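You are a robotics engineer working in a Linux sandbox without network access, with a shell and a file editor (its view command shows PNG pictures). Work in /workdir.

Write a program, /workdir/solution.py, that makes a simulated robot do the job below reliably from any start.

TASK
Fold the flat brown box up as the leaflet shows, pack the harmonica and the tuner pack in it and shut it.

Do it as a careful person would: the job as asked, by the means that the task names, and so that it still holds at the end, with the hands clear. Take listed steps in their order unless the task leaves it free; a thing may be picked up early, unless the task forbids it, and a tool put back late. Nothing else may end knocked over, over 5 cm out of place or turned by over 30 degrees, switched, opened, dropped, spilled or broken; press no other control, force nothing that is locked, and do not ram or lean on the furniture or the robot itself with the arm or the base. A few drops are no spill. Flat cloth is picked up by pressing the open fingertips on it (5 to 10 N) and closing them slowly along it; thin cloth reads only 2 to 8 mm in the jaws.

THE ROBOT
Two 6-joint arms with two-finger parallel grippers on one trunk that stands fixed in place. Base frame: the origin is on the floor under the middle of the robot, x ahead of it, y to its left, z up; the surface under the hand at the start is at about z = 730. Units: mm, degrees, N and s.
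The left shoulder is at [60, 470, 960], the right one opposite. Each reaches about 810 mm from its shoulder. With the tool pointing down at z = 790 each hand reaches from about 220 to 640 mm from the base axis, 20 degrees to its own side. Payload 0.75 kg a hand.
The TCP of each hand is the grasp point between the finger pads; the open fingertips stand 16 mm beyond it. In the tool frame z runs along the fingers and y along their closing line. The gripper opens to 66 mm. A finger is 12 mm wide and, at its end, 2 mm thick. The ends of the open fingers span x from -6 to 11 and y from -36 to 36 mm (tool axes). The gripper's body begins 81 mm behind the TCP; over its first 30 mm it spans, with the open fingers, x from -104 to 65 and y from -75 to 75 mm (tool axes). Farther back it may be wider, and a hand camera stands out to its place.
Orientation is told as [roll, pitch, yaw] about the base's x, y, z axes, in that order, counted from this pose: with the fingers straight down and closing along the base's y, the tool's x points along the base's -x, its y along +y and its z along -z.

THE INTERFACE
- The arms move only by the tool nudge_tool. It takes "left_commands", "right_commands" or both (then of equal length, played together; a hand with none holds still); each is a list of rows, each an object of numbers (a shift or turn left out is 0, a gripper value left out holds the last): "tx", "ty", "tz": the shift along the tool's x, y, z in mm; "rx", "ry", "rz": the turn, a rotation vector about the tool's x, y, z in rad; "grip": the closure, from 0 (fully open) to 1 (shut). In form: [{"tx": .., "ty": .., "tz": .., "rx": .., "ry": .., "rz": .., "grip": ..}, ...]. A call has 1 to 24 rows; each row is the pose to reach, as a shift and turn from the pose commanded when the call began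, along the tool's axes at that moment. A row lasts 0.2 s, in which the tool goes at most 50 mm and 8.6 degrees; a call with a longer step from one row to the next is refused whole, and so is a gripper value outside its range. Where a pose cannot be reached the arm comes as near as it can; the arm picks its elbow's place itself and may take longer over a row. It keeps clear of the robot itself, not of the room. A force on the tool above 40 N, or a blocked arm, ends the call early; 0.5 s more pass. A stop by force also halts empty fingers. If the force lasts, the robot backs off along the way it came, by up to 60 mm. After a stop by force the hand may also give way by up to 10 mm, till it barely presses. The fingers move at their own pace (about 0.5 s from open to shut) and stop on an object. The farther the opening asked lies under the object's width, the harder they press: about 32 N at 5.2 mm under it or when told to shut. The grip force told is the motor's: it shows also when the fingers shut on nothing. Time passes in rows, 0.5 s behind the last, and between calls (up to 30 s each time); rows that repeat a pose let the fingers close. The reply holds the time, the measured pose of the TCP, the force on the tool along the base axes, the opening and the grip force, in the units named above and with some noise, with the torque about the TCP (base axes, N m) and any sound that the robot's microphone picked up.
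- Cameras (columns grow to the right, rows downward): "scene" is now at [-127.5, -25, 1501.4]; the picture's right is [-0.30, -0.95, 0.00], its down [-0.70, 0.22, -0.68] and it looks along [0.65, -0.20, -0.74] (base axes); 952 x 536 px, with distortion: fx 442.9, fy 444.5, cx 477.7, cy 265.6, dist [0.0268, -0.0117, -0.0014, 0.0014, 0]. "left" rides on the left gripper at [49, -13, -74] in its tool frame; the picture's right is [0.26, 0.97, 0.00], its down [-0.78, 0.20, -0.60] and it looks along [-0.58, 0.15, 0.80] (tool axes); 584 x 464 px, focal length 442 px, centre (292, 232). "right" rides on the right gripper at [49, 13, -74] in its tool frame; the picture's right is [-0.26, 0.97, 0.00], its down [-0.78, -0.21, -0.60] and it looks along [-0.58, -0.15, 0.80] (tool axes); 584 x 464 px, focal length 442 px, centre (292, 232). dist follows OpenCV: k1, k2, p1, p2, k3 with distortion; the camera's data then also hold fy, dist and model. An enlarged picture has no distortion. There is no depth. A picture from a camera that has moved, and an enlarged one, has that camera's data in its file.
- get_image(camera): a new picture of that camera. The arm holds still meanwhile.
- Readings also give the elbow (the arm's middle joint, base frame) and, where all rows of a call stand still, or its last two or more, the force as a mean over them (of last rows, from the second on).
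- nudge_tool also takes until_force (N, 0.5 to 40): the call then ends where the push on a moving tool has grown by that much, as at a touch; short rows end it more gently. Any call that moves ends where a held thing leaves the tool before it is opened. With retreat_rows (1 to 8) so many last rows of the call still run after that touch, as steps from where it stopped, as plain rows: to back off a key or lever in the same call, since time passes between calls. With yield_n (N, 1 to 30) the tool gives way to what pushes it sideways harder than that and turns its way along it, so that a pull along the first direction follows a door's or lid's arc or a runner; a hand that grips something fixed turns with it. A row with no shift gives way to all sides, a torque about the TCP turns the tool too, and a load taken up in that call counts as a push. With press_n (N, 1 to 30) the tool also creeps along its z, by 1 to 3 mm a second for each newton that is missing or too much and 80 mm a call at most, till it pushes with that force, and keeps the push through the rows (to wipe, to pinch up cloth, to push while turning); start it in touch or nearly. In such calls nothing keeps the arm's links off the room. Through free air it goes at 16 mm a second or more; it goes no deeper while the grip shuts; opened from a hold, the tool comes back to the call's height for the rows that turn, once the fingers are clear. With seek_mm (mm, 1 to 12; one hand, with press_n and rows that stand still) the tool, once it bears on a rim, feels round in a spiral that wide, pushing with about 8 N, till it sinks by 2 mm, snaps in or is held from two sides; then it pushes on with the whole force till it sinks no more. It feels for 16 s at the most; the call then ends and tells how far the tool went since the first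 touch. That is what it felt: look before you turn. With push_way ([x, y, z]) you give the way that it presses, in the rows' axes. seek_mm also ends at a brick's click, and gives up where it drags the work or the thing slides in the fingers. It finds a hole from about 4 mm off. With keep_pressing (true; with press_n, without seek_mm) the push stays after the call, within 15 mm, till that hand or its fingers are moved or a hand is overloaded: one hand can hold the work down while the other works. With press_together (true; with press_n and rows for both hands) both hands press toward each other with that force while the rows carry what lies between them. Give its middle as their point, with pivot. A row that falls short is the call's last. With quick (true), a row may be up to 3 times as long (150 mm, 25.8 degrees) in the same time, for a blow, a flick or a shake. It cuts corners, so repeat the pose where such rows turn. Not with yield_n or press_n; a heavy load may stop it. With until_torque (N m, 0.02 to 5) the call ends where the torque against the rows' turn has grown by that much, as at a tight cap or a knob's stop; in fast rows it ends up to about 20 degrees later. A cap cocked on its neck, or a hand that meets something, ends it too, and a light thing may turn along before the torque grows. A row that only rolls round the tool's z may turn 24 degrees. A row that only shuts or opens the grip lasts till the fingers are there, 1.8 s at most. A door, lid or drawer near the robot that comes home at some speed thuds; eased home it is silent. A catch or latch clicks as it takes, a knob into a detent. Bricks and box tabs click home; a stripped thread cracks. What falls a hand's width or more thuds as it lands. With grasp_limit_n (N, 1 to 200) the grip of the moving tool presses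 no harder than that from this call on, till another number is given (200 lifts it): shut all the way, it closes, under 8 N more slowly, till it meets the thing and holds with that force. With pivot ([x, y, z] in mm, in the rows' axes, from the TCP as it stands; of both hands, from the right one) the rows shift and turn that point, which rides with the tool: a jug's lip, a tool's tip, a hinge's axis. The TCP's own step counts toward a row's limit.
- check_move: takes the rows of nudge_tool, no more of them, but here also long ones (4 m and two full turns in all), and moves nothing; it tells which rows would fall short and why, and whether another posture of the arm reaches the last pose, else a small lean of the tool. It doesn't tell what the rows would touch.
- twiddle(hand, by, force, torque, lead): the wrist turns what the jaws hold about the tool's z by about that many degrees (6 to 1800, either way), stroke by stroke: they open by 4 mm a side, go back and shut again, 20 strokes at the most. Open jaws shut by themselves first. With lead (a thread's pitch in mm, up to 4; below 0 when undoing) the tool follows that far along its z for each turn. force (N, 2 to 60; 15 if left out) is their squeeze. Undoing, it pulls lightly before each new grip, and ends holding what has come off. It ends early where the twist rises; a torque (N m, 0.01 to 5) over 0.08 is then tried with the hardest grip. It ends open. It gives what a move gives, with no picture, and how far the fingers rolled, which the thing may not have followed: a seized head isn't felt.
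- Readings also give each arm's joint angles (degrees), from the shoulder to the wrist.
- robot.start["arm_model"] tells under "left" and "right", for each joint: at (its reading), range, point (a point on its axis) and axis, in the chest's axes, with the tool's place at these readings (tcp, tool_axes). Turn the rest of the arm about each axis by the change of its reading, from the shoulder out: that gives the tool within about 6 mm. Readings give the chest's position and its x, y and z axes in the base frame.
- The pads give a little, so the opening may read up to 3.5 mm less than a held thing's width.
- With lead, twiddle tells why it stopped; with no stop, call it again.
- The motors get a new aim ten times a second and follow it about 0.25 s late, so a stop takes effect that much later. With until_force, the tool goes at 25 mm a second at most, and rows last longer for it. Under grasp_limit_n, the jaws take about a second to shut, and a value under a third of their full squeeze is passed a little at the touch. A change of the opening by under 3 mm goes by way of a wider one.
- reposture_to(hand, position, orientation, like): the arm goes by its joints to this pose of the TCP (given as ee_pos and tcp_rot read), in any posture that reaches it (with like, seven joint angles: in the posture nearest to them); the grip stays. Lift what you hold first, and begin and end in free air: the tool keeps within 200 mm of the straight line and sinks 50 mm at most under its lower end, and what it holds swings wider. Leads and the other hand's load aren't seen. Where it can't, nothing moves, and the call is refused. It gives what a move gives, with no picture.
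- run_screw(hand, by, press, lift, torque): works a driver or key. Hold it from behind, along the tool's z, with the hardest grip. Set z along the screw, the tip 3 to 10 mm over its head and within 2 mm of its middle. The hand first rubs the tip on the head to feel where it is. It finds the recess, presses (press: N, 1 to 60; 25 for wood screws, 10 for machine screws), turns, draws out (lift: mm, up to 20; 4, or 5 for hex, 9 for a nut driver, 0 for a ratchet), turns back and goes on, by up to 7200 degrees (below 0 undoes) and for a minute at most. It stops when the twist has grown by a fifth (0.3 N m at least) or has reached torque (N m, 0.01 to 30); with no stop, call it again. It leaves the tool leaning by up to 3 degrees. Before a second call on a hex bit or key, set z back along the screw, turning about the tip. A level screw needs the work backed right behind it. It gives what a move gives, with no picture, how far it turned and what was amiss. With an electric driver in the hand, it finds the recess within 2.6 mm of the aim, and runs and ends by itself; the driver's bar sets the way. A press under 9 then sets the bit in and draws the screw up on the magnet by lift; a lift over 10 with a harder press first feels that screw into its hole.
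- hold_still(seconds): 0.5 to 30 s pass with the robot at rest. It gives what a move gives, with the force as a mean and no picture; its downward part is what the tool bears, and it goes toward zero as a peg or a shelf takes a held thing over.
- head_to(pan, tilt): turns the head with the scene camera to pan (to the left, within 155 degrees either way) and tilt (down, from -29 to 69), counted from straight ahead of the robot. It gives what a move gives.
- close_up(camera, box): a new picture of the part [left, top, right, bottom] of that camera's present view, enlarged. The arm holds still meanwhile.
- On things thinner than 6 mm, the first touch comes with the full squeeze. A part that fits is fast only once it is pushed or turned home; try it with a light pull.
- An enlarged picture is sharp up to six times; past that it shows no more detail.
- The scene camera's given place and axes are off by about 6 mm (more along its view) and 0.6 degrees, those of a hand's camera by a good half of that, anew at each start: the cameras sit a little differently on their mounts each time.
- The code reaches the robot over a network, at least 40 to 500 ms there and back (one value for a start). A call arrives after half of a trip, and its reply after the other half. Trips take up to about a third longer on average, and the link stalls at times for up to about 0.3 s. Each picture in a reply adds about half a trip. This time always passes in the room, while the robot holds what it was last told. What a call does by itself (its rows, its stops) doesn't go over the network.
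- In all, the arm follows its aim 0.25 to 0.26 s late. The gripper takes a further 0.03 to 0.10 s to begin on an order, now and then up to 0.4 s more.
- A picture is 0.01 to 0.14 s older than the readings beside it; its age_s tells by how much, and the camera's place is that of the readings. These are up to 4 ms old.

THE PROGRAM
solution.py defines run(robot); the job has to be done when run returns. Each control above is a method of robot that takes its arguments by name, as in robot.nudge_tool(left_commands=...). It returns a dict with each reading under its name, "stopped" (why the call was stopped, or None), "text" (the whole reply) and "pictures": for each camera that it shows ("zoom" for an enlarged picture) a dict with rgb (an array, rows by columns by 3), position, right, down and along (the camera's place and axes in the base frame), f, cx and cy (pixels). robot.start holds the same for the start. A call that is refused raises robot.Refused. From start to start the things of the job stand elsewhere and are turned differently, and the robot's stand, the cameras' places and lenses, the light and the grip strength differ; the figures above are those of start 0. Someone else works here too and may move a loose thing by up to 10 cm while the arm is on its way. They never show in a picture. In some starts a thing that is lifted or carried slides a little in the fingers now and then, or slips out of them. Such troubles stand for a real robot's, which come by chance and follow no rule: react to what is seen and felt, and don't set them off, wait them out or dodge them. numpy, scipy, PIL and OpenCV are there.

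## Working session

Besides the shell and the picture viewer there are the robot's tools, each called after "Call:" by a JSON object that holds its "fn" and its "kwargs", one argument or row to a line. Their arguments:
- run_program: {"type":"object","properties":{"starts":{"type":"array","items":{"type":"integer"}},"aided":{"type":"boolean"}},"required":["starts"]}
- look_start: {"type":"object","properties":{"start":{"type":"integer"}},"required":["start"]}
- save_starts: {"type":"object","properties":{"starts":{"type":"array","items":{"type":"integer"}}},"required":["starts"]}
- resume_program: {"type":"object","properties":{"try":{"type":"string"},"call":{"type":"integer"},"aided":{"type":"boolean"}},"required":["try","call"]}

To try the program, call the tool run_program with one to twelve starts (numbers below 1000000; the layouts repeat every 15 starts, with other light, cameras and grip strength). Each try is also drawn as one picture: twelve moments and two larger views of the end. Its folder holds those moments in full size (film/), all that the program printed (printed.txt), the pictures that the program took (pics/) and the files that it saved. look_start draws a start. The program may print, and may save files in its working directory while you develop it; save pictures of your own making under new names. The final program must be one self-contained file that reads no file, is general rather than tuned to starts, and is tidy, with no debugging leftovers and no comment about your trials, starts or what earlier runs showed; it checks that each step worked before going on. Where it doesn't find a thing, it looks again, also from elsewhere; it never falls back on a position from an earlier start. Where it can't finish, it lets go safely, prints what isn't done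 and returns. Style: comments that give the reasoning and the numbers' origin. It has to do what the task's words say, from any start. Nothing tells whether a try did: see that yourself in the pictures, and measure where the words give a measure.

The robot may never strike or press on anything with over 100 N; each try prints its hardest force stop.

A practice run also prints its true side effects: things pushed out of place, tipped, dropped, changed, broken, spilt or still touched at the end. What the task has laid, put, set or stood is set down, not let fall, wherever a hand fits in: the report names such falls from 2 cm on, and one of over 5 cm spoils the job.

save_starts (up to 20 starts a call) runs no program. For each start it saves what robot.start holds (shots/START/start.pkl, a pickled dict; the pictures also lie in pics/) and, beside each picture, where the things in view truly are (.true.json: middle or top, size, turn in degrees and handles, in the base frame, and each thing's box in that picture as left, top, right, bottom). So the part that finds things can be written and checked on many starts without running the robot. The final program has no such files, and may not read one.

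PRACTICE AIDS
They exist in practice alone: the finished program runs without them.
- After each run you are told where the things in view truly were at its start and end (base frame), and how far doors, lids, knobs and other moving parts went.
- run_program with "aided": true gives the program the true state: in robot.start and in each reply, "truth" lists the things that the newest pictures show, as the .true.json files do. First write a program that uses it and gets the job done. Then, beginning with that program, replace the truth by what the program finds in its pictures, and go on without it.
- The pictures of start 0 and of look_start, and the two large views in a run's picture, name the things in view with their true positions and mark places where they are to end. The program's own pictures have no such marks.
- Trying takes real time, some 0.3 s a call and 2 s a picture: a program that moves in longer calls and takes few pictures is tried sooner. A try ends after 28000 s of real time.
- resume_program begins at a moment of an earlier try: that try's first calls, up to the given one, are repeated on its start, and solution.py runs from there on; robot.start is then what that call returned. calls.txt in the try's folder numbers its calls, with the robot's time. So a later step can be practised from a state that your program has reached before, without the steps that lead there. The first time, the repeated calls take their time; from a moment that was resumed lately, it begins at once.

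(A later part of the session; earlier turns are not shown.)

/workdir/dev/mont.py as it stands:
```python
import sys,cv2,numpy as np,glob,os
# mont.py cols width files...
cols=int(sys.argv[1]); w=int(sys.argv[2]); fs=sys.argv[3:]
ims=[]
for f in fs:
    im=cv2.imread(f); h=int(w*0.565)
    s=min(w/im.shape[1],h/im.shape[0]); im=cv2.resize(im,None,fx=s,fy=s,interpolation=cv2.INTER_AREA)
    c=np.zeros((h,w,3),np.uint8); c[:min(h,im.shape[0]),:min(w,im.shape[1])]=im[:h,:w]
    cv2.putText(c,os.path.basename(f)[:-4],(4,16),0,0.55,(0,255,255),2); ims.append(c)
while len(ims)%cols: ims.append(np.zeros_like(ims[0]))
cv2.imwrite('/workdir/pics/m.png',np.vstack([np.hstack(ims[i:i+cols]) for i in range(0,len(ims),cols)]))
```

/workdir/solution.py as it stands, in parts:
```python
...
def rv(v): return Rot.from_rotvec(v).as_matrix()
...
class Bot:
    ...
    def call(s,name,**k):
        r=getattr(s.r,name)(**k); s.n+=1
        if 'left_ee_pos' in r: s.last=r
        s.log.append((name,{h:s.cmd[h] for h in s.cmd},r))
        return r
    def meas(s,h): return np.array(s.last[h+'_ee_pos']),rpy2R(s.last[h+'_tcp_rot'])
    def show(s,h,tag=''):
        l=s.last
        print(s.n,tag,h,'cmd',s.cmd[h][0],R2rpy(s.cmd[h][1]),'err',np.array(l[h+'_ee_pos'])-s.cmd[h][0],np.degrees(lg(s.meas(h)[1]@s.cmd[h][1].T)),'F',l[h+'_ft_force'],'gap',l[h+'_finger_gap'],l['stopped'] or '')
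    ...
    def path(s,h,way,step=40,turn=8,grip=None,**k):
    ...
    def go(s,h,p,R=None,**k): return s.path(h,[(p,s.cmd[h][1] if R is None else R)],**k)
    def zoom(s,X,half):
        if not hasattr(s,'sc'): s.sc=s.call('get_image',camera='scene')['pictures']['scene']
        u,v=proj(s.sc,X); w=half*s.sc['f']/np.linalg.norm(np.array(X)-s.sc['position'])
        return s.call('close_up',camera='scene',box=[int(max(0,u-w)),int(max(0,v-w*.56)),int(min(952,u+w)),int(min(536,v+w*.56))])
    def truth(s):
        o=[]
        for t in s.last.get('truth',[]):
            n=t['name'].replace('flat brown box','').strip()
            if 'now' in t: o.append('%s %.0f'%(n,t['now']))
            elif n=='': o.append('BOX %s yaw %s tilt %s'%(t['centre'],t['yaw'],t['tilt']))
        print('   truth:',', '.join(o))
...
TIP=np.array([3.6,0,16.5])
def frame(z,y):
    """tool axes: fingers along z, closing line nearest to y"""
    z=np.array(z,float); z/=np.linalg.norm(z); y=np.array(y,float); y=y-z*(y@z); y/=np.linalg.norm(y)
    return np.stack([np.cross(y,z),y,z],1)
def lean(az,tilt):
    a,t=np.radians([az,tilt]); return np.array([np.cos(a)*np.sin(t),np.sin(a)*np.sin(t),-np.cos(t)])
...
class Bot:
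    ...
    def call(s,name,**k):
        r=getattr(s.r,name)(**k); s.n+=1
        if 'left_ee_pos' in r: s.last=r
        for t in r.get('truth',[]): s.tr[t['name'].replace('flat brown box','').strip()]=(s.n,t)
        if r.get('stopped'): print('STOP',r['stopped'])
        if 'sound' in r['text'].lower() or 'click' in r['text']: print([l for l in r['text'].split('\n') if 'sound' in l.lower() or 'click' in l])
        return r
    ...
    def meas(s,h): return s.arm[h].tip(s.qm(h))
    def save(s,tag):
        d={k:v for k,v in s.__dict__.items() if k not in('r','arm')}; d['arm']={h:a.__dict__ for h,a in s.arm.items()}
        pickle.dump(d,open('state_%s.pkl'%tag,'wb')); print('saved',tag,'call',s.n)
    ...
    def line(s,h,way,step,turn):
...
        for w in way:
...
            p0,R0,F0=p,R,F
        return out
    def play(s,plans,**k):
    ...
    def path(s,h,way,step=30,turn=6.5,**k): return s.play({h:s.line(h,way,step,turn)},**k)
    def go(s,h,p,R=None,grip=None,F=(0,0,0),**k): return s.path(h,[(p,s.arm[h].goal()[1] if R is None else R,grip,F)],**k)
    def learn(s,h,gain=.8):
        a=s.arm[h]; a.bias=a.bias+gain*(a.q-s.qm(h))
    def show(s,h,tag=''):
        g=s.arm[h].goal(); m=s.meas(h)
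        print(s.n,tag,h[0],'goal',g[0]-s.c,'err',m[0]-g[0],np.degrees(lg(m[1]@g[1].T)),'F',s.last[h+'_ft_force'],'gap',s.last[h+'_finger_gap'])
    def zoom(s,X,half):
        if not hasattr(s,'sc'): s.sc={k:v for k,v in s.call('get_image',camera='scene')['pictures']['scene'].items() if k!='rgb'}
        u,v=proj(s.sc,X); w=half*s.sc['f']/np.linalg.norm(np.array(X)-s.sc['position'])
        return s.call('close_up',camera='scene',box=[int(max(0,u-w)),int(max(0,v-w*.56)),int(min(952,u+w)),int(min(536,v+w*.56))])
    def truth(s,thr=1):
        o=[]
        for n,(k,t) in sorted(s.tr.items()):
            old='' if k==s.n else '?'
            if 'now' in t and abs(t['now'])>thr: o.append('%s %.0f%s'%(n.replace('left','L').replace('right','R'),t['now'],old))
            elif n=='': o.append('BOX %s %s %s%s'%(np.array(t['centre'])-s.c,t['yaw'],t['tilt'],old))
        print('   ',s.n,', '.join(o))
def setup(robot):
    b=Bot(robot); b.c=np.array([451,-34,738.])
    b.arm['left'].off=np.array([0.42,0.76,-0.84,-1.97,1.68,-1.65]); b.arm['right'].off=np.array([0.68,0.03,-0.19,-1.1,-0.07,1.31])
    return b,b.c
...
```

```bash
cd /workdir; ls; ls runs; wc -l dev/*.py; cat dev/lib0.py dev/kin.py
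```

```text
dev
pics
runs
shots
solution.py
start0
002_start0
003_start0
004_start0
004_start4
005_start0
006_start0
007_start0
008_start0
009_start0
010_start0
011_start0
012_start0
013_start0
014_start0
   21 dev/e1.py
   24 dev/e2.py
   30 dev/e3.py
   14 dev/fitcal.py
   46 dev/fitmodel.py
   22 dev/kin.py
   57 dev/lib0.py
   91 dev/lib1.py
   11 dev/mont.py
    4 dev/setup0.py
   18 dev/u.py
   62 dev/vis.py
  400 total
import numpy as np, cv2, pickle, os, time
from scipy.spatial.transform import Rotation as Rot
np.set_printoptions(precision=1,suppress=True,linewidth=150)
DOWN=np.diag([-1.,1,-1])
def rpy2R(a): return Rot.from_euler('xyz',a,degrees=True).as_matrix()@DOWN
def R2rpy(R): return Rot.from_matrix(R@DOWN).as_euler('xyz',degrees=True)
def rv(v): return Rot.from_rotvec(v).as_matrix()
def lg(R): return Rot.from_matrix(R).as_rotvec()
def proj(p,X):
    d=np.asarray(X,float)-p['position']; z=d@p['along']
    return np.stack([p['cx']+p['f']*(d@p['right'])/z,p['cy']+p.get('fy',p['f'])*(d@p['down'])/z],-1)
class Bot:
    def __init__(s,robot):
        s.r=robot; s.last=robot.start; s.n=0
        s.cmd={h:s.meas(h) for h in('left','right')}; s.log=[]
    def call(s,name,**k):
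        r=getattr(s.r,name)(**k); s.n+=1
        if 'left_ee_pos' in r: s.last=r
        s.log.append((name,{h:s.cmd[h] for h in s.cmd},r))
        return r
    def meas(s,h): return np.array(s.last[h+'_ee_pos']),rpy2R(s.last[h+'_tcp_rot'])
    def show(s,h,tag=''):
        l=s.last
        print(s.n,tag,h,'cmd',s.cmd[h][0],R2rpy(s.cmd[h][1]),'err',np.array(l[h+'_ee_pos'])-s.cmd[h][0],np.degrees(lg(s.meas(h)[1]@s.cmd[h][1].T)),'F',l[h+'_ft_force'],'gap',l[h+'_finger_gap'],l['stopped'] or '')
    def jump(s,h,p,R):
        s.cmd[h]=(np.array(p,float),R)
        return s.call('reposture_to',hand=h,position=list(map(float,p)),orientation=list(map(float,R2rpy(R))))
    def path(s,h,way,step=40,turn=8,grip=None,**k):
        poses=[];p0,R0=s.cmd[h]
        for p,R in way:
            p=np.array(p,float); w=lg(R0.T@R)
            n=int(max(1,np.ceil(np.linalg.norm(p-p0)/step),np.ceil(np.degrees(np.linalg.norm(w))/turn)))
            poses+=[(p0+(p-p0)*i/n,R0@rv(w*i/n)) for i in range(1,n+1)]
            p0,R0=p,R
        while poses:
            c,poses=poses[:20],poses[20:]
            p0,R0=s.cmd[h]; rows=[]
            for p,R in c:
                d=dict(zip(('tx','ty','tz','rx','ry','rz'),map(float,np.r_[R0.T@(p-p0),lg(R0.T@R)])))
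                if grip is not None: d['grip']=grip
                rows.append(d)
            s.cmd[h]=c[-1]
            r=s.call('nudge_tool',**{h+'_commands':rows},**k)
            if r['stopped']: print('STOP',r['stopped']); break
        return r
    def go(s,h,p,R=None,**k): return s.path(h,[(p,s.cmd[h][1] if R is None else R)],**k)
    def zoom(s,X,half):
        if not hasattr(s,'sc'): s.sc=s.call('get_image',camera='scene')['pictures']['scene']
        u,v=proj(s.sc,X); w=half*s.sc['f']/np.linalg.norm(np.array(X)-s.sc['position'])
        return s.call('close_up',camera='scene',box=[int(max(0,u-w)),int(max(0,v-w*.56)),int(min(952,u+w)),int(min(536,v+w*.56))])
    def truth(s):
        o=[]
        for t in s.last.get('truth',[]):
            n=t['name'].replace('flat brown box','').strip()
            if 'now' in t: o.append('%s %.0f'%(n,t['now']))
            elif n=='': o.append('BOX %s yaw %s tilt %s'%(t['centre'],t['yaw'],t['tilt']))
        print('   truth:',', '.join(o))
SIDE={'left':1,'right':-1}
def _r(i,a):
    c,s=np.cos(a),np.sin(a); M=np.eye(3); j,k=(i+1)%3,(i+2)%3
    M[j,j]=M[k,k]=c; M[k,j]=s; M[j,k]=-s; return M
TOOL=np.array([[0,0,1.],[0,1,0],[-1,0,0]])
def fk(h,q,full=False):
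    s=-SIDE[h]; q=np.radians(q); p=np.array([60.1,470.*SIDE[h]-.1,960.]); R=np.eye(3); P=[];A=[]
    for i,a,sg,off in ((2,q[0],s,(0,0,0)),(1,q[1],1,(60,0,300)),(1,q[2]-np.pi/2,1,(300,0,0)),(0,q[3],s,(0,0,0)),(1,q[4],1,(0,0,0)),(0,q[5],s,(199.8,0,0))):
        P.append(p);A.append(R[:,i]*sg); R=R@_r(i,a*sg); p=p+R@np.array(off,float)
    R=R@TOOL
    return (p,R,np.array(P),np.array(A)) if full else (p,R)
def ik(h,p,R,flip=False):
    s=-SIDE[h]; w=np.asarray(p)-199.8*R[:,2]-[60.1,470.*SIDE[h]-.1,960.]
    a1=np.arctan2(w[1],w[0]); r=np.hypot(w[0],w[1]); d=np.hypot(r,w[2]); L=np.hypot(60,300)
    if d>L+300-1e-6: return None
    up=np.arctan2(r,w[2])-np.arccos((L*L+d*d-9e4)/(2*L*d)); bend=np.pi-np.arccos((L*L+9e4-d*d)/(2*L*300))
    q2=up-np.arctan2(60,300); q3=up+bend-q2
    M=(_r(2,a1)@_r(1,q2+q3-np.pi/2)).T@R@TOOL.T
    q5=np.arccos(np.clip(M[0,0],-1,1)); q4=np.arctan2(M[1,0],-M[2,0]); q6=np.arctan2(M[0,1],M[0,2])
    if flip: q5=-q5; q4-=np.pi*np.sign(q4); q6-=np.pi*np.sign(q6)
    return np.degrees([s*a1,q2,q3,s*q4,q5,s*q6])
def joints(r,h): return np.delete(np.array(r[h+'_joint angles'],float),2)
```

```bash
cd /workdir; cat dev/lib1.py dev/setup0.py dev/e3.py; ls runs/014_start0 runs/014_start0/pics; cat runs/014_start0/printed.txt
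```

```text
LOG=[]
FRICTION=np.array([.08,.85,.25,.18,.15,.18])
STIFF=np.array([1.2,4.8,3.7,1.2,1.8,.3])
TIP=np.array([3.6,0,16.5])
def frame(z,y):
    """tool axes: fingers along z, closing line nearest to y"""
    z=np.array(z,float); z/=np.linalg.norm(z); y=np.array(y,float); y=y-z*(y@z); y/=np.linalg.norm(y)
    return np.stack([np.cross(y,z),y,z],1)
def lean(az,tilt):
    a,t=np.radians([az,tilt]); return np.array([np.cos(a)*np.sin(t),np.sin(a)*np.sin(t),-np.cos(t)])
class Arm:
    def __init__(s,h,r):
        s.h=h; s.off=np.zeros(6); s.cmd=(np.array(r[h+'_ee_pos']),rpy2R(r[h+'_tcp_rot'])); s.q=ik(h,*s.cmd)
        s.dir=np.zeros(6); s.bias=np.zeros(6); s.grip=0.; s.F=np.zeros(3)
    def tip(s,q): p,R=fk(s.h,q+s.off); return p+R@TIP,R
    def solve(s,p,R):
        q=ik(s.h,p-R@TIP,R)
        if q is None: raise RuntimeError('out of reach %s %s'%(s.h,p))
        if abs(q[5])>172 or abs(q[3])>172 or q[1]>69 or q[4]>124: print('LIMIT',s.h,q)
        return q-s.off
    def goal(s): return s.tip(s.q)
class Bot:
    def __init__(s,robot):
        s.r=robot; s.last=robot.start; s.arm={h:Arm(h,s.last) for h in SIDE}; s.n=0; s.tr={}
    def call(s,name,**k):
        r=getattr(s.r,name)(**k); s.n+=1
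        if 'left_ee_pos' in r: s.last=r
        for t in r.get('truth',[]): s.tr[t['name'].replace('flat brown box','').strip()]=(s.n,t)
        if r.get('stopped'): print('STOP',r['stopped'])
        if 'sound' in r['text'].lower() or 'click' in r['text']: print([l for l in r['text'].split('\n') if 'sound' in l.lower() or 'click' in l])
        return r
    def qm(s,h): return ik(h,np.array(s.last[h+'_ee_pos']),rpy2R(s.last[h+'_tcp_rot']))
    def meas(s,h): return s.arm[h].tip(s.qm(h))
    def save(s,tag):
        d={k:v for k,v in s.__dict__.items() if k not in('r','arm')}; d['arm']={h:a.__dict__ for h,a in s.arm.items()}
        pickle.dump(d,open('state_%s.pkl'%tag,'wb')); print('saved',tag,'call',s.n)
    def load(s,path):
        d=pickle.load(open(path,'rb'))
        for h,a in d.pop('arm').items(): s.arm[h].__dict__.update(a)
        s.__dict__.update(d)
    def line(s,h,way,step,turn):
        a=s.arm[h]; out=[]; p0,R0=a.goal(); F0=a.F
        for w in way:
            p,R=np.array(w[0],float),w[1]; v=lg(R0.T@R); F=np.array(w[3] if len(w)>3 else (0,0,0),float)
            n=int(max(1,np.ceil(np.linalg.norm(F-F0)/4),np.ceil(np.linalg.norm(p-p0)/step-1e-6),np.ceil(np.degrees(np.linalg.norm(v))/turn-1e-6)))
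            out+=[(a.solve(p0+(p-p0)*i/n,R0@rv(v*i/n)),w[2] if len(w)>2 else None,F0+(F-F0)*i/n) for i in range(1,n+1)]
            p0,R0,F0=p,R,F
        return out
    def play(s,plans,**k):
        n=max(map(len,plans.values())); seq=[]; last={h:s.arm[h].cmd+(s.arm[h].grip,) for h in plans}
        for j in range(n):
            new={}
            for h,plan in plans.items():
                a=s.arm[h]; q,g,*F=plan[min(j,len(plan)-1)]
                a.dir=np.clip(a.dir+(q-a.q)/.1,-1,1); a.q=q
                if g is not None: a.grip=g
                if F: a.F=np.array(F[0],float)
                p,R,P,A=fk(h,q,True); tau=np.cross(A,p+R@TIP-P)@a.F/1000
                new[h]=fk(h,q+a.bias+FRICTION*a.dir+tau/STIFF)+(a.grip,)
            m=int(max(max(np.linalg.norm(new[h][0]-last[h][0])/48,np.degrees(np.linalg.norm(lg(last[h][1].T@new[h][1])))/8.3) for h in plans))+1
            for i in range(1,m+1):
                seq.append({h:(last[h][0]+(new[h][0]-last[h][0])*i/m,last[h][1]@rv(lg(last[h][1].T@new[h][1])*i/m),new[h][2]) for h in plans})
            last=new
        for i in range(0,len(seq),24):
            args={}
            for h in plans:
                a=s.arm[h]; p0,R0=a.cmd
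                args[h+'_commands']=[dict(zip(('tx','ty','tz','rx','ry','rz','grip'),map(float,np.r_[R0.T@(w[h][0]-p0),lg(R0.T@w[h][1]),w[h][2]]))) for w in seq[i:i+24]]
                a.cmd=seq[i:i+24][-1][h][:2]
            r=s.call('nudge_tool',**args,**k)
            LOG.append((s.n,{h:(s.qm(h),ik(h,*s.arm[h].cmd),r.get(h+'_mean force',r[h+'_ft_force']),r[h+'_ft_torque']) for h in SIDE}))
            if r['stopped']: break
        return r
    def path(s,h,way,step=30,turn=6.5,**k): return s.play({h:s.line(h,way,step,turn)},**k)
    def go(s,h,p,R=None,grip=None,F=(0,0,0),**k): return s.path(h,[(p,s.arm[h].goal()[1] if R is None else R,grip,F)],**k)
    def learn(s,h,gain=.8):
        a=s.arm[h]; a.bias=a.bias+gain*(a.q-s.qm(h))
    def show(s,h,tag=''):
        g=s.arm[h].goal(); m=s.meas(h)
        print(s.n,tag,h[0],'goal',g[0]-s.c,'err',m[0]-g[0],np.degrees(lg(m[1]@g[1].T)),'F',s.last[h+'_ft_force'],'gap',s.last[h+'_finger_gap'])
    def zoom(s,X,half):
        if not hasattr(s,'sc'): s.sc={k:v for k,v in s.call('get_image',camera='scene')['pictures']['scene'].items() if k!='rgb'}
        u,v=proj(s.sc,X); w=half*s.sc['f']/np.linalg.norm(np.array(X)-s.sc['position'])
        return s.call('close_up',camera='scene',box=[int(max(0,u-w)),int(max(0,v-w*.56)),int(min(952,u+w)),int(min(536,v+w*.56))])
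    def truth(s,thr=1):
        o=[]
        for n,(k,t) in sorted(s.tr.items()):
            old='' if k==s.n else '?'
            if 'now' in t and abs(t['now'])>thr: o.append('%s %.0f%s'%(n.replace('left','L').replace('right','R'),t['now'],old))
            elif n=='': o.append('BOX %s %s %s%s'%(np.array(t['centre'])-s.c,t['yaw'],t['tilt'],old))
        print('   ',s.n,', '.join(o))
def setup(robot):
    b=Bot(robot); b.c=np.array([451,-34,738.])
    b.arm['left'].off=np.array([0.42,0.76,-0.84,-1.97,1.68,-1.65]); b.arm['right'].off=np.array([0.68,0.03,-0.19,-1.1,-0.07,1.31])
    return b,b.c
def run(robot):
    b,c=setup(robot)
    b.call('head_to',pan=0,tilt=52)
    Rr=frame(lean(70,35),[-1,0,0])
    b.go('left',c+[-100,150,200],frame(lean(-90,30),[1,0,0])); b.learn('left')
    b.go('right',c+[0,-50,60],Rr,grip=1); b.learn('right')
    b.go('right',c+[0,-50,7]); b.go('right',c+[0,-50,6],F=[-3,0,-22]); b.show('right')
    Rl=rv([0,-np.radians(20),0])@frame(lean(-90,30),[1,0,0])
    at=Rl@(np.array([8.7,-33,16.5])-TIP)
    def P(x,z,y=30): return c+[x,y,z]-at
    def A(a,r=42): t=np.radians(a); return P(-86.5-r*np.cos(t)-1.5*np.sin(t),1.5+r*np.sin(t))
    def see(tag):
        b.zoom(c+[-90,0,20],130); p,R=b.meas('left'); p=p+at-c
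        print(tag,b.last['t'],b.last['left_ft_force'],p,end=''); b.truth()
    b.go('left',P(-146,30),Rl); b.learn('left')
    b.go('left',P(-145,4)); b.go('left',P(-145,0),F=[0,0,-2]); see('down')
    b.go('left',P(-140,0),F=[13,0,-3]); see('push')
    p=b.meas('left')[0]+at-c; r=-86.5-p[0]; way=[]
    for a in range(3,61,3):
        t=np.radians(a); u=np.array([-np.cos(t),0,np.sin(t)]); w=np.array([np.sin(t),0,np.cos(t)])
        way.append((P(-86.5+r*u[0],p[2]+r*u[2],p[1]),Rl,None,-13*u+w*min(3,a*.2)))
    b.path('left',way); see('lifted')
    b.path('left',[(A(60,54),Rl),(A(60,66),Rl)]); see('free')
    b.path('left',[(A(t,68),Rl) for t in(45,30,15,5)]+[(A(8),Rl)]); see('under')
    back=10
    for a,nb in ((70,30),(90,40),(110,50),(130,60)):
        b.path('left',[(A(t),Rl) for t in range(back,a+1,10)],step=8); see('at %d'%a)
        b.path('left',[(A(t),Rl) for t in range(a,nb-1,-10)],step=8); see('back'); back=nb
        b.call('hold_still',seconds=10); see('later')
    b.save('a')
runs/014_start0:
calls.txt
film
film.png
pics
printed.txt
solution.py
state_a.pkl

runs/014_start0/pics:
000_left.json
000_left.png
000_right.json
000_right.png
000_scene.json
000_scene.png
011_scene.json
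011_scene.png
012_zoom.json
012_zoom.png
014_zoom.json
014_zoom.png
017_zoom.json
017_zoom.png
019_zoom.json
019_zoom.png
021_zoom.json
021_zoom.png
024_zoom.json
024_zoom.png
026_zoom.json
026_zoom.png
029_zoom.json
029_zoom.png
031_zoom.json
031_zoom.png
033_zoom.json
033_zoom.png
036_zoom.json
036_zoom.png
038_zoom.json
038_zoom.png
040_zoom.json
040_zoom.png
043_zoom.json
043_zoom.png
045_zoom.json
045_zoom.png
047_zoom.json
047_zoom.png
050_zoom.json
050_zoom.png
5  r goal [ -0. -50.   6.] err [ 1.   0.2 -0.7] [-0.1 -0.2  0. ] F [6.9, 3.2, 20.4] gap 0.0
down 15.0 [0.2, 0.0, 1.7] [-143.3   27.9    1.2]    10 BOX [0. 0. 1.] -180.0 0
push 16.7 [-14.4, 8.2, 7.7] [-139.3   31.3   -0.8]    12 BOX [0. 0. 1.] -180.0 0
lifted 21.5 [0.4, -0.2, -3.3] [-88.2  55.4  33.4]    14 BOX [0. 0. 1.] 180.0 0
free 23.3 [2.7, -4.0, -2.6] [-119.5   29.3   59.8]    16 BOX [0. 0. 1.] 180.0 0
under 25.1 [-1.8, 2.9, 0.5] [-129.8   29.4    4.6]    18 BOX [0. 0. 1.] 180.0 0
at 70 27.2 [-1.1, 1.0, 0.4] [-104.6   30.7   38. ]    20 BOX [ 0. -1.  1.] 180.0 0
back 29.0 [0.4, 0.1, 2.0] [-122.3   28.    24.1]    22 BOX [ 0. -1.  1.] 180.0 0
later 39.7 [-0.1, -0.2, 0.7] [-123.2   29.3   21.5]    24 BOX [ 0. -1.  1.] 180.0 0
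at 90 41.8 [-2.8, 3.3, 0.5] [-88.   29.1  44. ]    26 BOX [ 0. -1.  1.] 180.0 0
back 43.8 [0.8, -0.2, 0.9] [-118.2   28.9   29.3]    28 BOX [ 0. -1.  1.] 180.0 0
later 54.5 [-0.1, 1.4, 0.3] [-119.4   29.7   26.5]    30 BOX [-1. -1.  1.] 180.0 0
at 110 57.1 [-2.9, 3.1, 1.1] [-75.2  30.1  39.1]    32 BOX [-1. -1.  1.] 180.0 0
back 59.3 [2.2, -2.2, -1.4] [-113.1   31.    32.3]    34 BOX [-1. -1.  1.] 179.0 0
later 70.0 [0.9, -1.0, -1.4] [-113.7   31.4   32.6]    36 BOX [-1. -1.  1.] 179.0 0
at 130 72.6 [-2.9, 3.6, 2.0] [-61.8  29.3  32.3]    38 BOX [-1. -1.  1.] 179.0 0
back 74.9 [3.2, -3.2, -2.8] [-108.4   29.1   37.9]    40 BOX [-1. -1.  1.] 179.0 0
later 85.6 [2.5, -2.1, -1.9] [-108.8   28.9   40.1]    42 BOX [-1.  0.  1.] 179.0 0
saved a call 42
```

```bash
cd /workdir; python3 dev/mont.py 2 700 runs/014_start0/pics/012_zoom.png runs/014_start0/pics/014_zoom.png runs/014_start0/pics/017_zoom.png runs/014_start0/pics/019_zoom.png
```

```text
(no output)
```

View /workdir/pics/m.png

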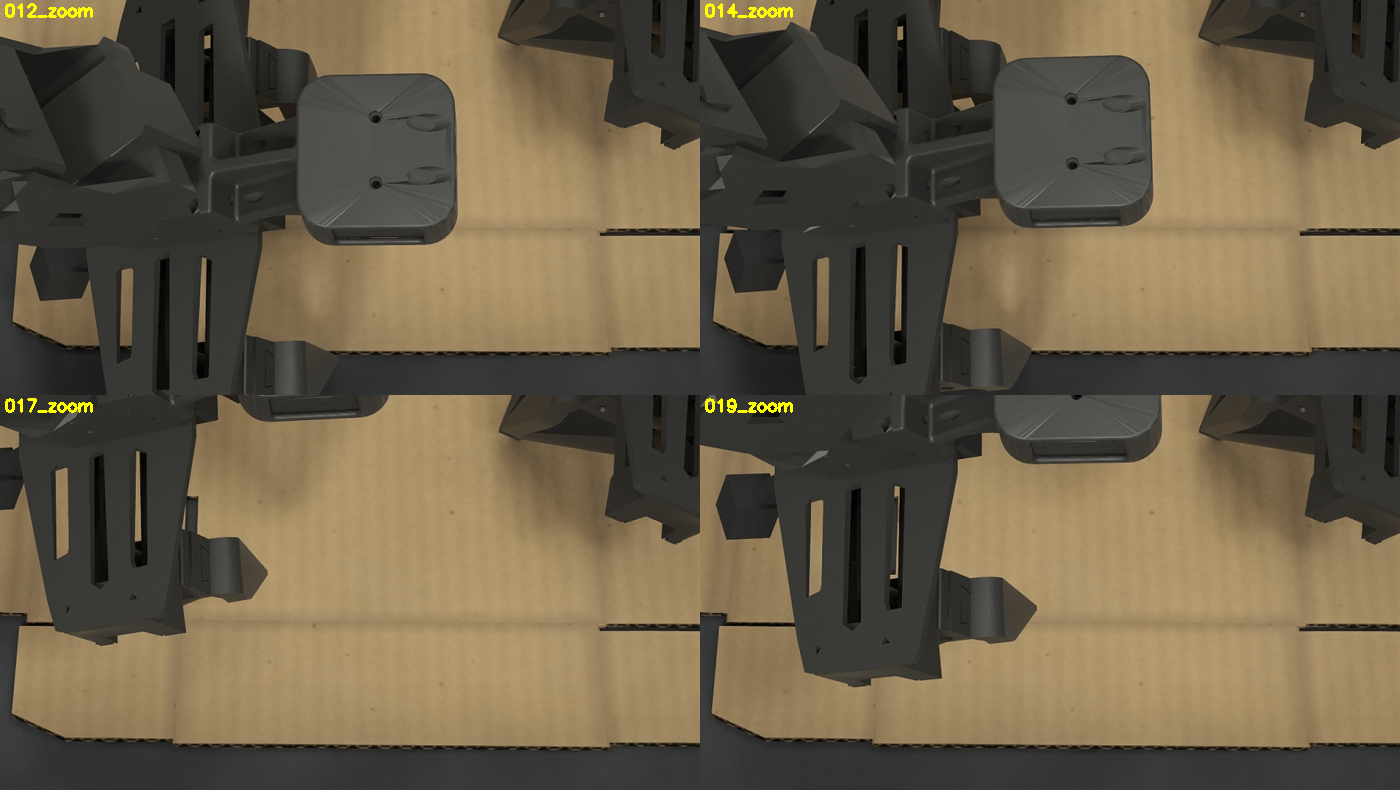

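View /workdir/start0/pics/000_scene.png

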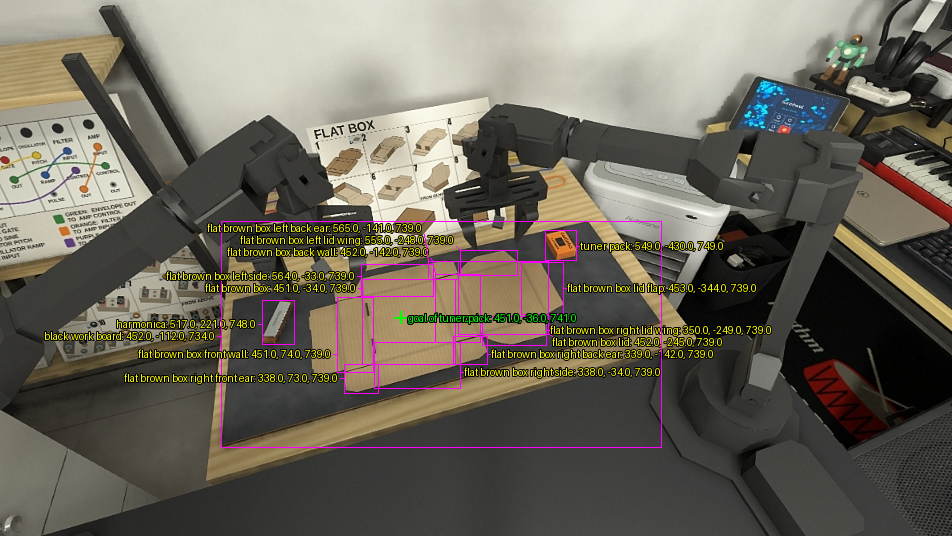

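```bash
cd /workdir; cat dev/vis.py | head -30; cat > dev/e4.py <<'EOF'
def run(robot):
    b,c=setup(robot)
    b.call('head_to',pan=0,tilt=52)
    Rr=frame(lean(70,35),[-1,0,0]); Rh=frame(lean(-90,30),[1,0,0])
    b.go('left',c+[0,90,60],Rh,grip=1); b.learn('left')
    b.go('right',c+[0,-200,60],Rr,grip=1); b.learn('right')
    def both(wl,wr,step=30): return b.play({'left':b.line('left',wl,step,6.5),'right':b.line('right',wr,step,6.5)})
    d=np.array([-42,0,0.])
    pl=c+[0,50,6]; pr=c+[0,-200,6]
    both([(pl+[0,0,3],Rh),(pl,Rh,None,[0,0,-6])],[(pr+[0,0,3],Rr),(pr,Rr,None,[0,0,-6])])
    b.show('left'); b.show('right')
    both([(pl+d*.1,Rh,None,[-4,0,-6]),(pl+d,Rh,None,[-4,0,-6]),(pl+d,Rh,None,[0,0,-6])],[(pr+d*.1,Rr,None,[-4,0,-6]),(pr+d,Rr,None,[-4,0,-6]),(pr+d,Rr,None,[0,0,-6])],step=5)
    b.show('left'); b.show('right')
    both([(pl+d+[0,0,40],Rh)],[(pr+d+[0,0,40],Rr)])
    b.zoom(c+[-90,0,20],200); b.truth()
    t=b.tr[''][1]; print(t)
    c=b.c=np.r_[t['centre'][:2],738.]
    b.go('right',c+[0,-50,40]); b.go('right',c+[0,-50,7]); b.go('right',c+[0,-50,6],F=[0,0,-15]); b.show('right')
    Rl=rv([0,-np.radians(20),0])@frame(lean(-90,30),[1,0,0])
    at=Rl@(np.array([8.7,-33,16.5])-TIP)
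    def P(x,z,y=30): return c+[x,y,z]-at
    def A(a,r=42): t=np.radians(a); return P(-86.5-r*np.cos(t)-1.5*np.sin(t),1.5+r*np.sin(t)-1.5*np.cos(t))
    def see(tag):
        b.zoom(c+[-90,0,20],130); p,R=b.meas('left'); p=p+at-c
        print(tag,b.last['t'],b.last['left_ft_force'],p,end=''); b.truth()
    b.go('left',P(-148,30),Rl,grip=0); b.learn('left')
    b.go('left',P(-146,-7)); see('down')
    b.save('pre')
    b.go('left',P(-135.5,-7),F=[3,0,0]); see('push')
    way=[]
    for a in range(3,31,3):
        t=np.radians(a); u=np.array([-np.cos(t),0,np.sin(t)]); w=np.array([np.sin(t),0,np.cos(t)])
        e=np.array([-86.5,0,1.5])+52.8*u-1.5*w+[3.8,0,-7]
        way.append((P(e[0],e[2]),Rl,None,-4*u+w*min(4,a*.2)))
    b.path('left',way); see('lifted')
    b.path('left',[(A(t),Rl) for t in (30,40,50)],step=8); see('50')
    b.path('left',[(A(t),Rl) for t in (40,30,20,10)],step=8); see('back')
    back=10
    for a,nb in ((70,30),(90,40),(110,50),(130,60)):
        b.path('left',[(A(t),Rl) for t in range(back,a+1,10)],step=8); see('at %d'%a)
        b.path('left',[(A(t),Rl) for t in range(a,nb-1,-10)],step=8); see('back'); back=nb
        b.call('hold_still',seconds=10); see('later')
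    b.save('a')
EOF
cat dev/{lib0,kin,lib1,setup0,e4}.py > solution.py
```

```text
from scipy.optimize import least_squares
from scipy.ndimage import map_coordinates
HALF=[(0,192),(30.3,192),(32,195),(63.8,195),(65.5,192),(81,192),(83.8,141),(83.8,134.6),(87.8,134.6),(87.8,85),(86.5,78.5),(89.6,78.5),(89.6,137.6),(127.5,137.6),(137.6,117.8),(137.6,78.3),(139.3,78.3),
      (139.3,-78.3),(137.6,-78.3),(137.6,-118.3),(127.5,-138),(89.6,-138),(89.6,-78.5),(86.4,-78.5),(86.4,-135),(82.2,-135),(82.2,-141),(90.7,-143),(100,-150),(109,-160),(118,-173),(127,-190.3),(127,-263.8),(82.2,-281),(82.2,-287.8),(77,-287.8),(66,-332.3),(0,-332.3)]
OUTLINE=np.array(HALF+[(-x,y) for x,y in HALF[-2:0:-1]],float)
SLOTS=[np.array([(a,72.5),(b,72.5),(b,77),(a,77)],float) for a,b in((29.2,66),(-66,-29.2))]
def samples(polys,step=3.,margin=1.5):
    P=[];N=[];I=[];k=0
    for poly in polys:
        for a,b in zip(poly,np.roll(poly,-1,0)):
            L=np.linalg.norm(b-a); k+=1
            if L<4: continue
            t=(b-a)/L
            for d in np.linspace(margin,L-margin,max(1,int(L/step))): P.append(a+t*d);N.append((-t[1],t[0]));I.append(k-1)
    return np.array(P),np.array(N),np.array(I)
EP,EN,EI=samples([OUTLINE]+SLOTS)
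def camR(p): 
    U,_,V=np.linalg.svd(np.stack([p['right'],p['down'],p['along']],1)); return U@V
def pix(p,C,R,X):
    d=(X-C)@R; z=np.maximum(d[...,2],1)
    return np.stack([p['cx']+p['f']*d[...,0]/z,p['cy']+p.get('fy',p['f'])*d[...,1]/z],-1)
def cardness(rgb):
    a=rgb.astype(np.float32); return a[...,0]-.5*a[...,2]
def at(im,uv): return map_coordinates(im,[uv[...,1]-.5,uv[...,0]-.5],order=1,mode='nearest')
FINGERS={'left':[[(0,95),(168,90),(168,150),(10,464),(0,464)],[(428,190),(455,162),(584,245),(584,464),(490,464)]]}
FINGERS['right']=[[(584-u,v) for u,v in f] for f in FINGERS['left']]
def freemask(p,cam):
    m=np.ones(p['rgb'].shape[:2],np.uint8)
    for f in FINGERS.get(cam,[]): cv2.fillPoly(m,[np.array(f,np.int32)],0)
    m[[0,-1]]=0; m[:,[0,-1]]=0
```

Call:
{"fn": "run_program", "kwargs": {
  "starts": [0],
  "aided": true
}}

```text
start 0: the program ran to its end; ended at 89 s after 46 calls; force stops 1, the hardest at 40 N; side effects: gear box is still touched; picture: runs/015_start0/film.png
truly, at the start (base frame, mm): flat brown box middle [451.0, -34.0, 739.0], turned -180.0 degrees; harmonica middle [517.0, 221.0, 748.0], turned 159.0 degrees; flat brown box inside top [451.0, -36.0, 741.0], turned -180.0 degrees; tuner pack middle [549.0, -430.0, 749.0], turned 180.0 degrees; flat brown box right lid wing middle [350.0, -249.0, 739.0], turned to 0.0 degrees (shut 90.0, open 0.0); flat brown box right back ear middle [339.0, -142.0, 739.0], turned to 0.0 degrees (shut 90.0, open 0.0); flat brown box lid middle [452.0, -245.0, 739.0], turned to 0.0 degrees (shut 90.0, open 0.0); flat brown box back wall middle [452.0, -142.0, 739.0], turned to -0.0 degrees (shut 90.0, open 0.0); black work board middle [452.0, -112.0, 734.0], turned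 -90.0 degrees; flat brown box right side middle [338.0, -34.0, 739.0], turned to -0.0 degrees (shut 90.0, open 0.0); flat brown box lid flap middle [453.0, -344.0, 739.0], turned to 0.0 degrees (shut 90.0, open 0.0); flat brown box left lid wing middle [555.0, -248.0, 739.0], turned to 0.0 degrees (shut 90.0, open 0.0); flat brown box left back ear middle [565.0, -141.0, 739.0], turned to 0.0 degrees (shut 90.0, open 0.0); flat brown box right front ear middle [338.0, 73.0, 739.0], turned to -0.0 degrees (shut 90.0, open 0.0); flat brown box left side middle [564.0, -33.0, 739.0], turned to -0.0 degrees (shut 90.0, open 0.0); flat brown box front wall middle [451.0, 74.0, 739.0], turned to -0.0 degrees (shut 90.0, open 0.0)
truly, at the end (base frame, mm): flat brown box middle [443.0, -34.0, 739.0], turned 179.0 degrees; harmonica middle [517.0, 221.0, 748.0], turned 159.0 degrees; tuner pack middle [549.0, -430.0, 749.0], turned 180.0 degrees; black work board middle [452.0, -112.0, 734.0], turned -90.0 degrees; flat brown box back wall middle [441.0, -143.0, 739.0], turned to 0.0 degrees (shut 90.0, open 0.0); flat brown box right side middle [330.0, -32.0, 739.0], turned to 0.0 degrees (shut 90.0, open 0.0); flat brown box right front ear middle [332.0, 75.0, 740.0], turned to 0.1 degrees (shut 90.0, open 0.0); flat brown box right back ear middle [328.0, -140.0, 740.0], turned to 0.0 degrees (shut 90.0, open 0.0); flat brown box left side middle [556.0, -36.0, 740.0], turned to 0.0 degrees (shut 90.0, open 0.0); flat brown box front wall middle [445.0, 74.0, 739.0], turned to -0.0 degrees (shut 90.0, open 0.0); flat brown box lid middle [440.0, -246.0, 739.0], turned to -0.0 degrees (shut 90.0, open 0.0); flat brown box wall top middle [445.0, 104.0, 739.0], turned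 to 0.0 degrees (shut 90.0, open 0.0); flat brown box inner wall middle [446.0, 133.0, 739.0], turned to -0.0 degrees (shut 90.0, open 0.0); flat brown box right lid wing middle [337.0, -247.0, 740.0], turned to 0.2 degrees (shut 90.0, open 0.0); flat brown box left front ear middle [558.0, 71.0, 740.0], turned to 0.0 degrees (shut 90.0, open 0.0); flat brown box lid flap middle [438.0, -344.0, 740.0], turned to 0.1 degrees (shut 90.0, open 0.0)
truly, parts that move: flat brown box right lid wing turns from 90 (shut) to 0 (open) degrees: 0 at the start, 0 to 0.2 on the way, 0.2 at the end; flat brown box right back ear turns from 90 (shut) to 0 (open) degrees: 0 at the start, 0 to 0 on the way, 0 at the end; flat brown box lid turns from 90 (shut) to 0 (open) degrees: 0 at the start, -0.1 to 0 on the way, -0 at the end; flat brown box back wall turns from 90 (shut) to 0 (open) degrees: -0 at the start, -0 to 0.1 on the way, 0 at the end; flat brown box right side turns from 90 (shut) to 0 (open) degrees: -0 at the start, -0 to -0 on the way, 0 at the end; flat brown box lid flap turns from 90 (shut) to 0 (open) degrees: 0 at the start, 0 to 0.1 on the way, 0.1 at the end; flat brown box left lid wing turns from 90 (shut) to 0 (open) degrees: 0 at the start, 0 to 0.2 on the way, 0.2 at the end; flat brown box left back ear turns from 90 (shut) to 0 (open) degrees: 0 at the start, 0 to 0 on the way, 0 at the end
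4  l goal [ 0. 50.  6.] err [-1.7  2.6 -2.5] [ 0.2  0.5 -0. ] F [-4.2, 4.1, 9.1] gap 0.0
4  r goal [  -0. -200.    6.] err [1.  0.6 0.3] [ 0.2 -0.1  0.1] F [-1.3, -2.3, 7.0] gap 0.0
5  l goal [-42.  50.   6.] err [-1.3  1.7 -2.1] [ 0.3  0.5 -0.1] F [4.2, -3.1, -0.7] gap 0.0
5  r goal [ -42. -200.    6.] err [-2.2  2.   0.6] [ 0.2 -0.   0.5] F [3.0, 0.7, -1.3] gap 0.0
    8 BOX [-10.   0.   1.] 180.0 0
{'name': 'flat brown box', 'centre': [441.0, -34.0, 739.0], 'size': [173.0, 163.0, 3.0], 'yaw': 180.0, 'tilt': 0, 'foot_top_z': [738.0, 741.0]}
11  r goal [ -0. -50.   6.] err [ 0.9  0.2 -0.3] [-0.3 -0.2  0. ] F [0.7, 1.7, 14.5] gap 0.0
STOP stopped in row 2 (left hand): the force on the tool passed its limit at 40 N (the readings are from after the stop); the commanded pose is now the measured one
down 21.3 [1.0, 1.1, 0.0] [-148.8   30.4    0.1]    14 BOX [0. 0. 1.] 180.0 0
saved pre call 14
push 22.5 [-1.1, 3.2, 1.1] [-128.4   36.6    4.2]    16 BOX [2. 0. 1.] 179.0 0
lifted 25.2 [1.2, -1.2, -3.7] [-112.1   37.5   34.9]    18 BOX [2. 0. 1.] 179.0 0
50 27.0 [0.6, -0.3, -3.7] [-118.3   31.9   40.6]    20 BOX [2. 0. 1.] 179.0 0
back 28.5 [-0.1, -0.8, 1.6] [-129.7   32.6   16.9]    22 BOX [2. 0. 1.] 179.0 0
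at 70 30.6 [-1.7, 0.8, -1.3] [-105.6   31.1   50.6]    24 BOX [2. 0. 1.] 179.0 0
back 32.4 [0.6, -0.3, 1.6] [-126.4   31.    32.4]    26 BOX [2. 0. 1.] 179.0 0
later 43.1 [0.1, 1.5, 1.3] [-127.2   32.4   29.8]    28 BOX [2. 0. 1.] 179.0 0
at 90 45.2 [-3.0, 2.8, 1.4] [-94.  32.  52.]    30 BOX [2. 0. 1.] 179.0 0
back 47.5 [-0.4, -0.2, 1.3] [-121.2   30.8   36.4]    32 BOX [2. 0. 1.] 179.0 0
later 58.2 [0.4, 0.6, 1.3] [-122.2   31.5   34.5]    34 BOX [2. 0. 1.] 179.0 0
at 110 60.6 [-2.3, 3.0, 1.5] [-78.2  32.   49.9]    36 BOX [2. 0. 1.] 179.0 0
back 62.7 [0.9, -0.7, 0.5] [-117.6   32.1   43. ]    38 BOX [2. 0. 1.] 179.0 0
later 73.5 [0.7, -1.1, 0.0] [-118.4   33.4   41.9]    40 BOX [2. 0. 1.] 179.0 0
at 130 76.0 [-2.5, 2.4, 1.8] [-65.5  31.7  42.9]    42 BOX [2. 0. 1.] 179.0 0
back 78.3 [3.5, -3.2, -2.5] [-110.7   30.9   47. ]    44 BOX [2. 0. 1.] 179.0 0
later 89.1 [1.2, -1.5, -1.5] [-111.2   30.6   49.1]    46 BOX [2. 0. 1.] 179.0 0
saved a call 46
```

```bash
cd /workdir; ls runs | tail -3; cat runs/015_start0/calls.txt | head -16 | cut -c1-200; ls runs/015_start0/film
```

```text
013_start0
014_start0
015_start0
1 1.3 s head_to
2 4.9 s nudge_tool
3 8.5 s nudge_tool
4 10.1 s nudge_tool
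5 13.0 s nudge_tool
6 14.0 s nudge_tool
7 14.1 s get_image
8 14.2 s close_up
9 16.1 s nudge_tool
10 17.1 s nudge_tool
11 18.5 s nudge_tool
12 20.0 s nudge_tool
13 21.3 s nudge_tool
14 21.5 s close_up
15 22.5 s nudge_tool
16 22.6 s close_up
00_0s.png
01_9s.png
02_14s.png
03_14s.png
04_20s.png
05_25s.png
06_31s.png
07_43s.png
08_58s.png
09_73s.png
10_89s.png
11_89s.png
```

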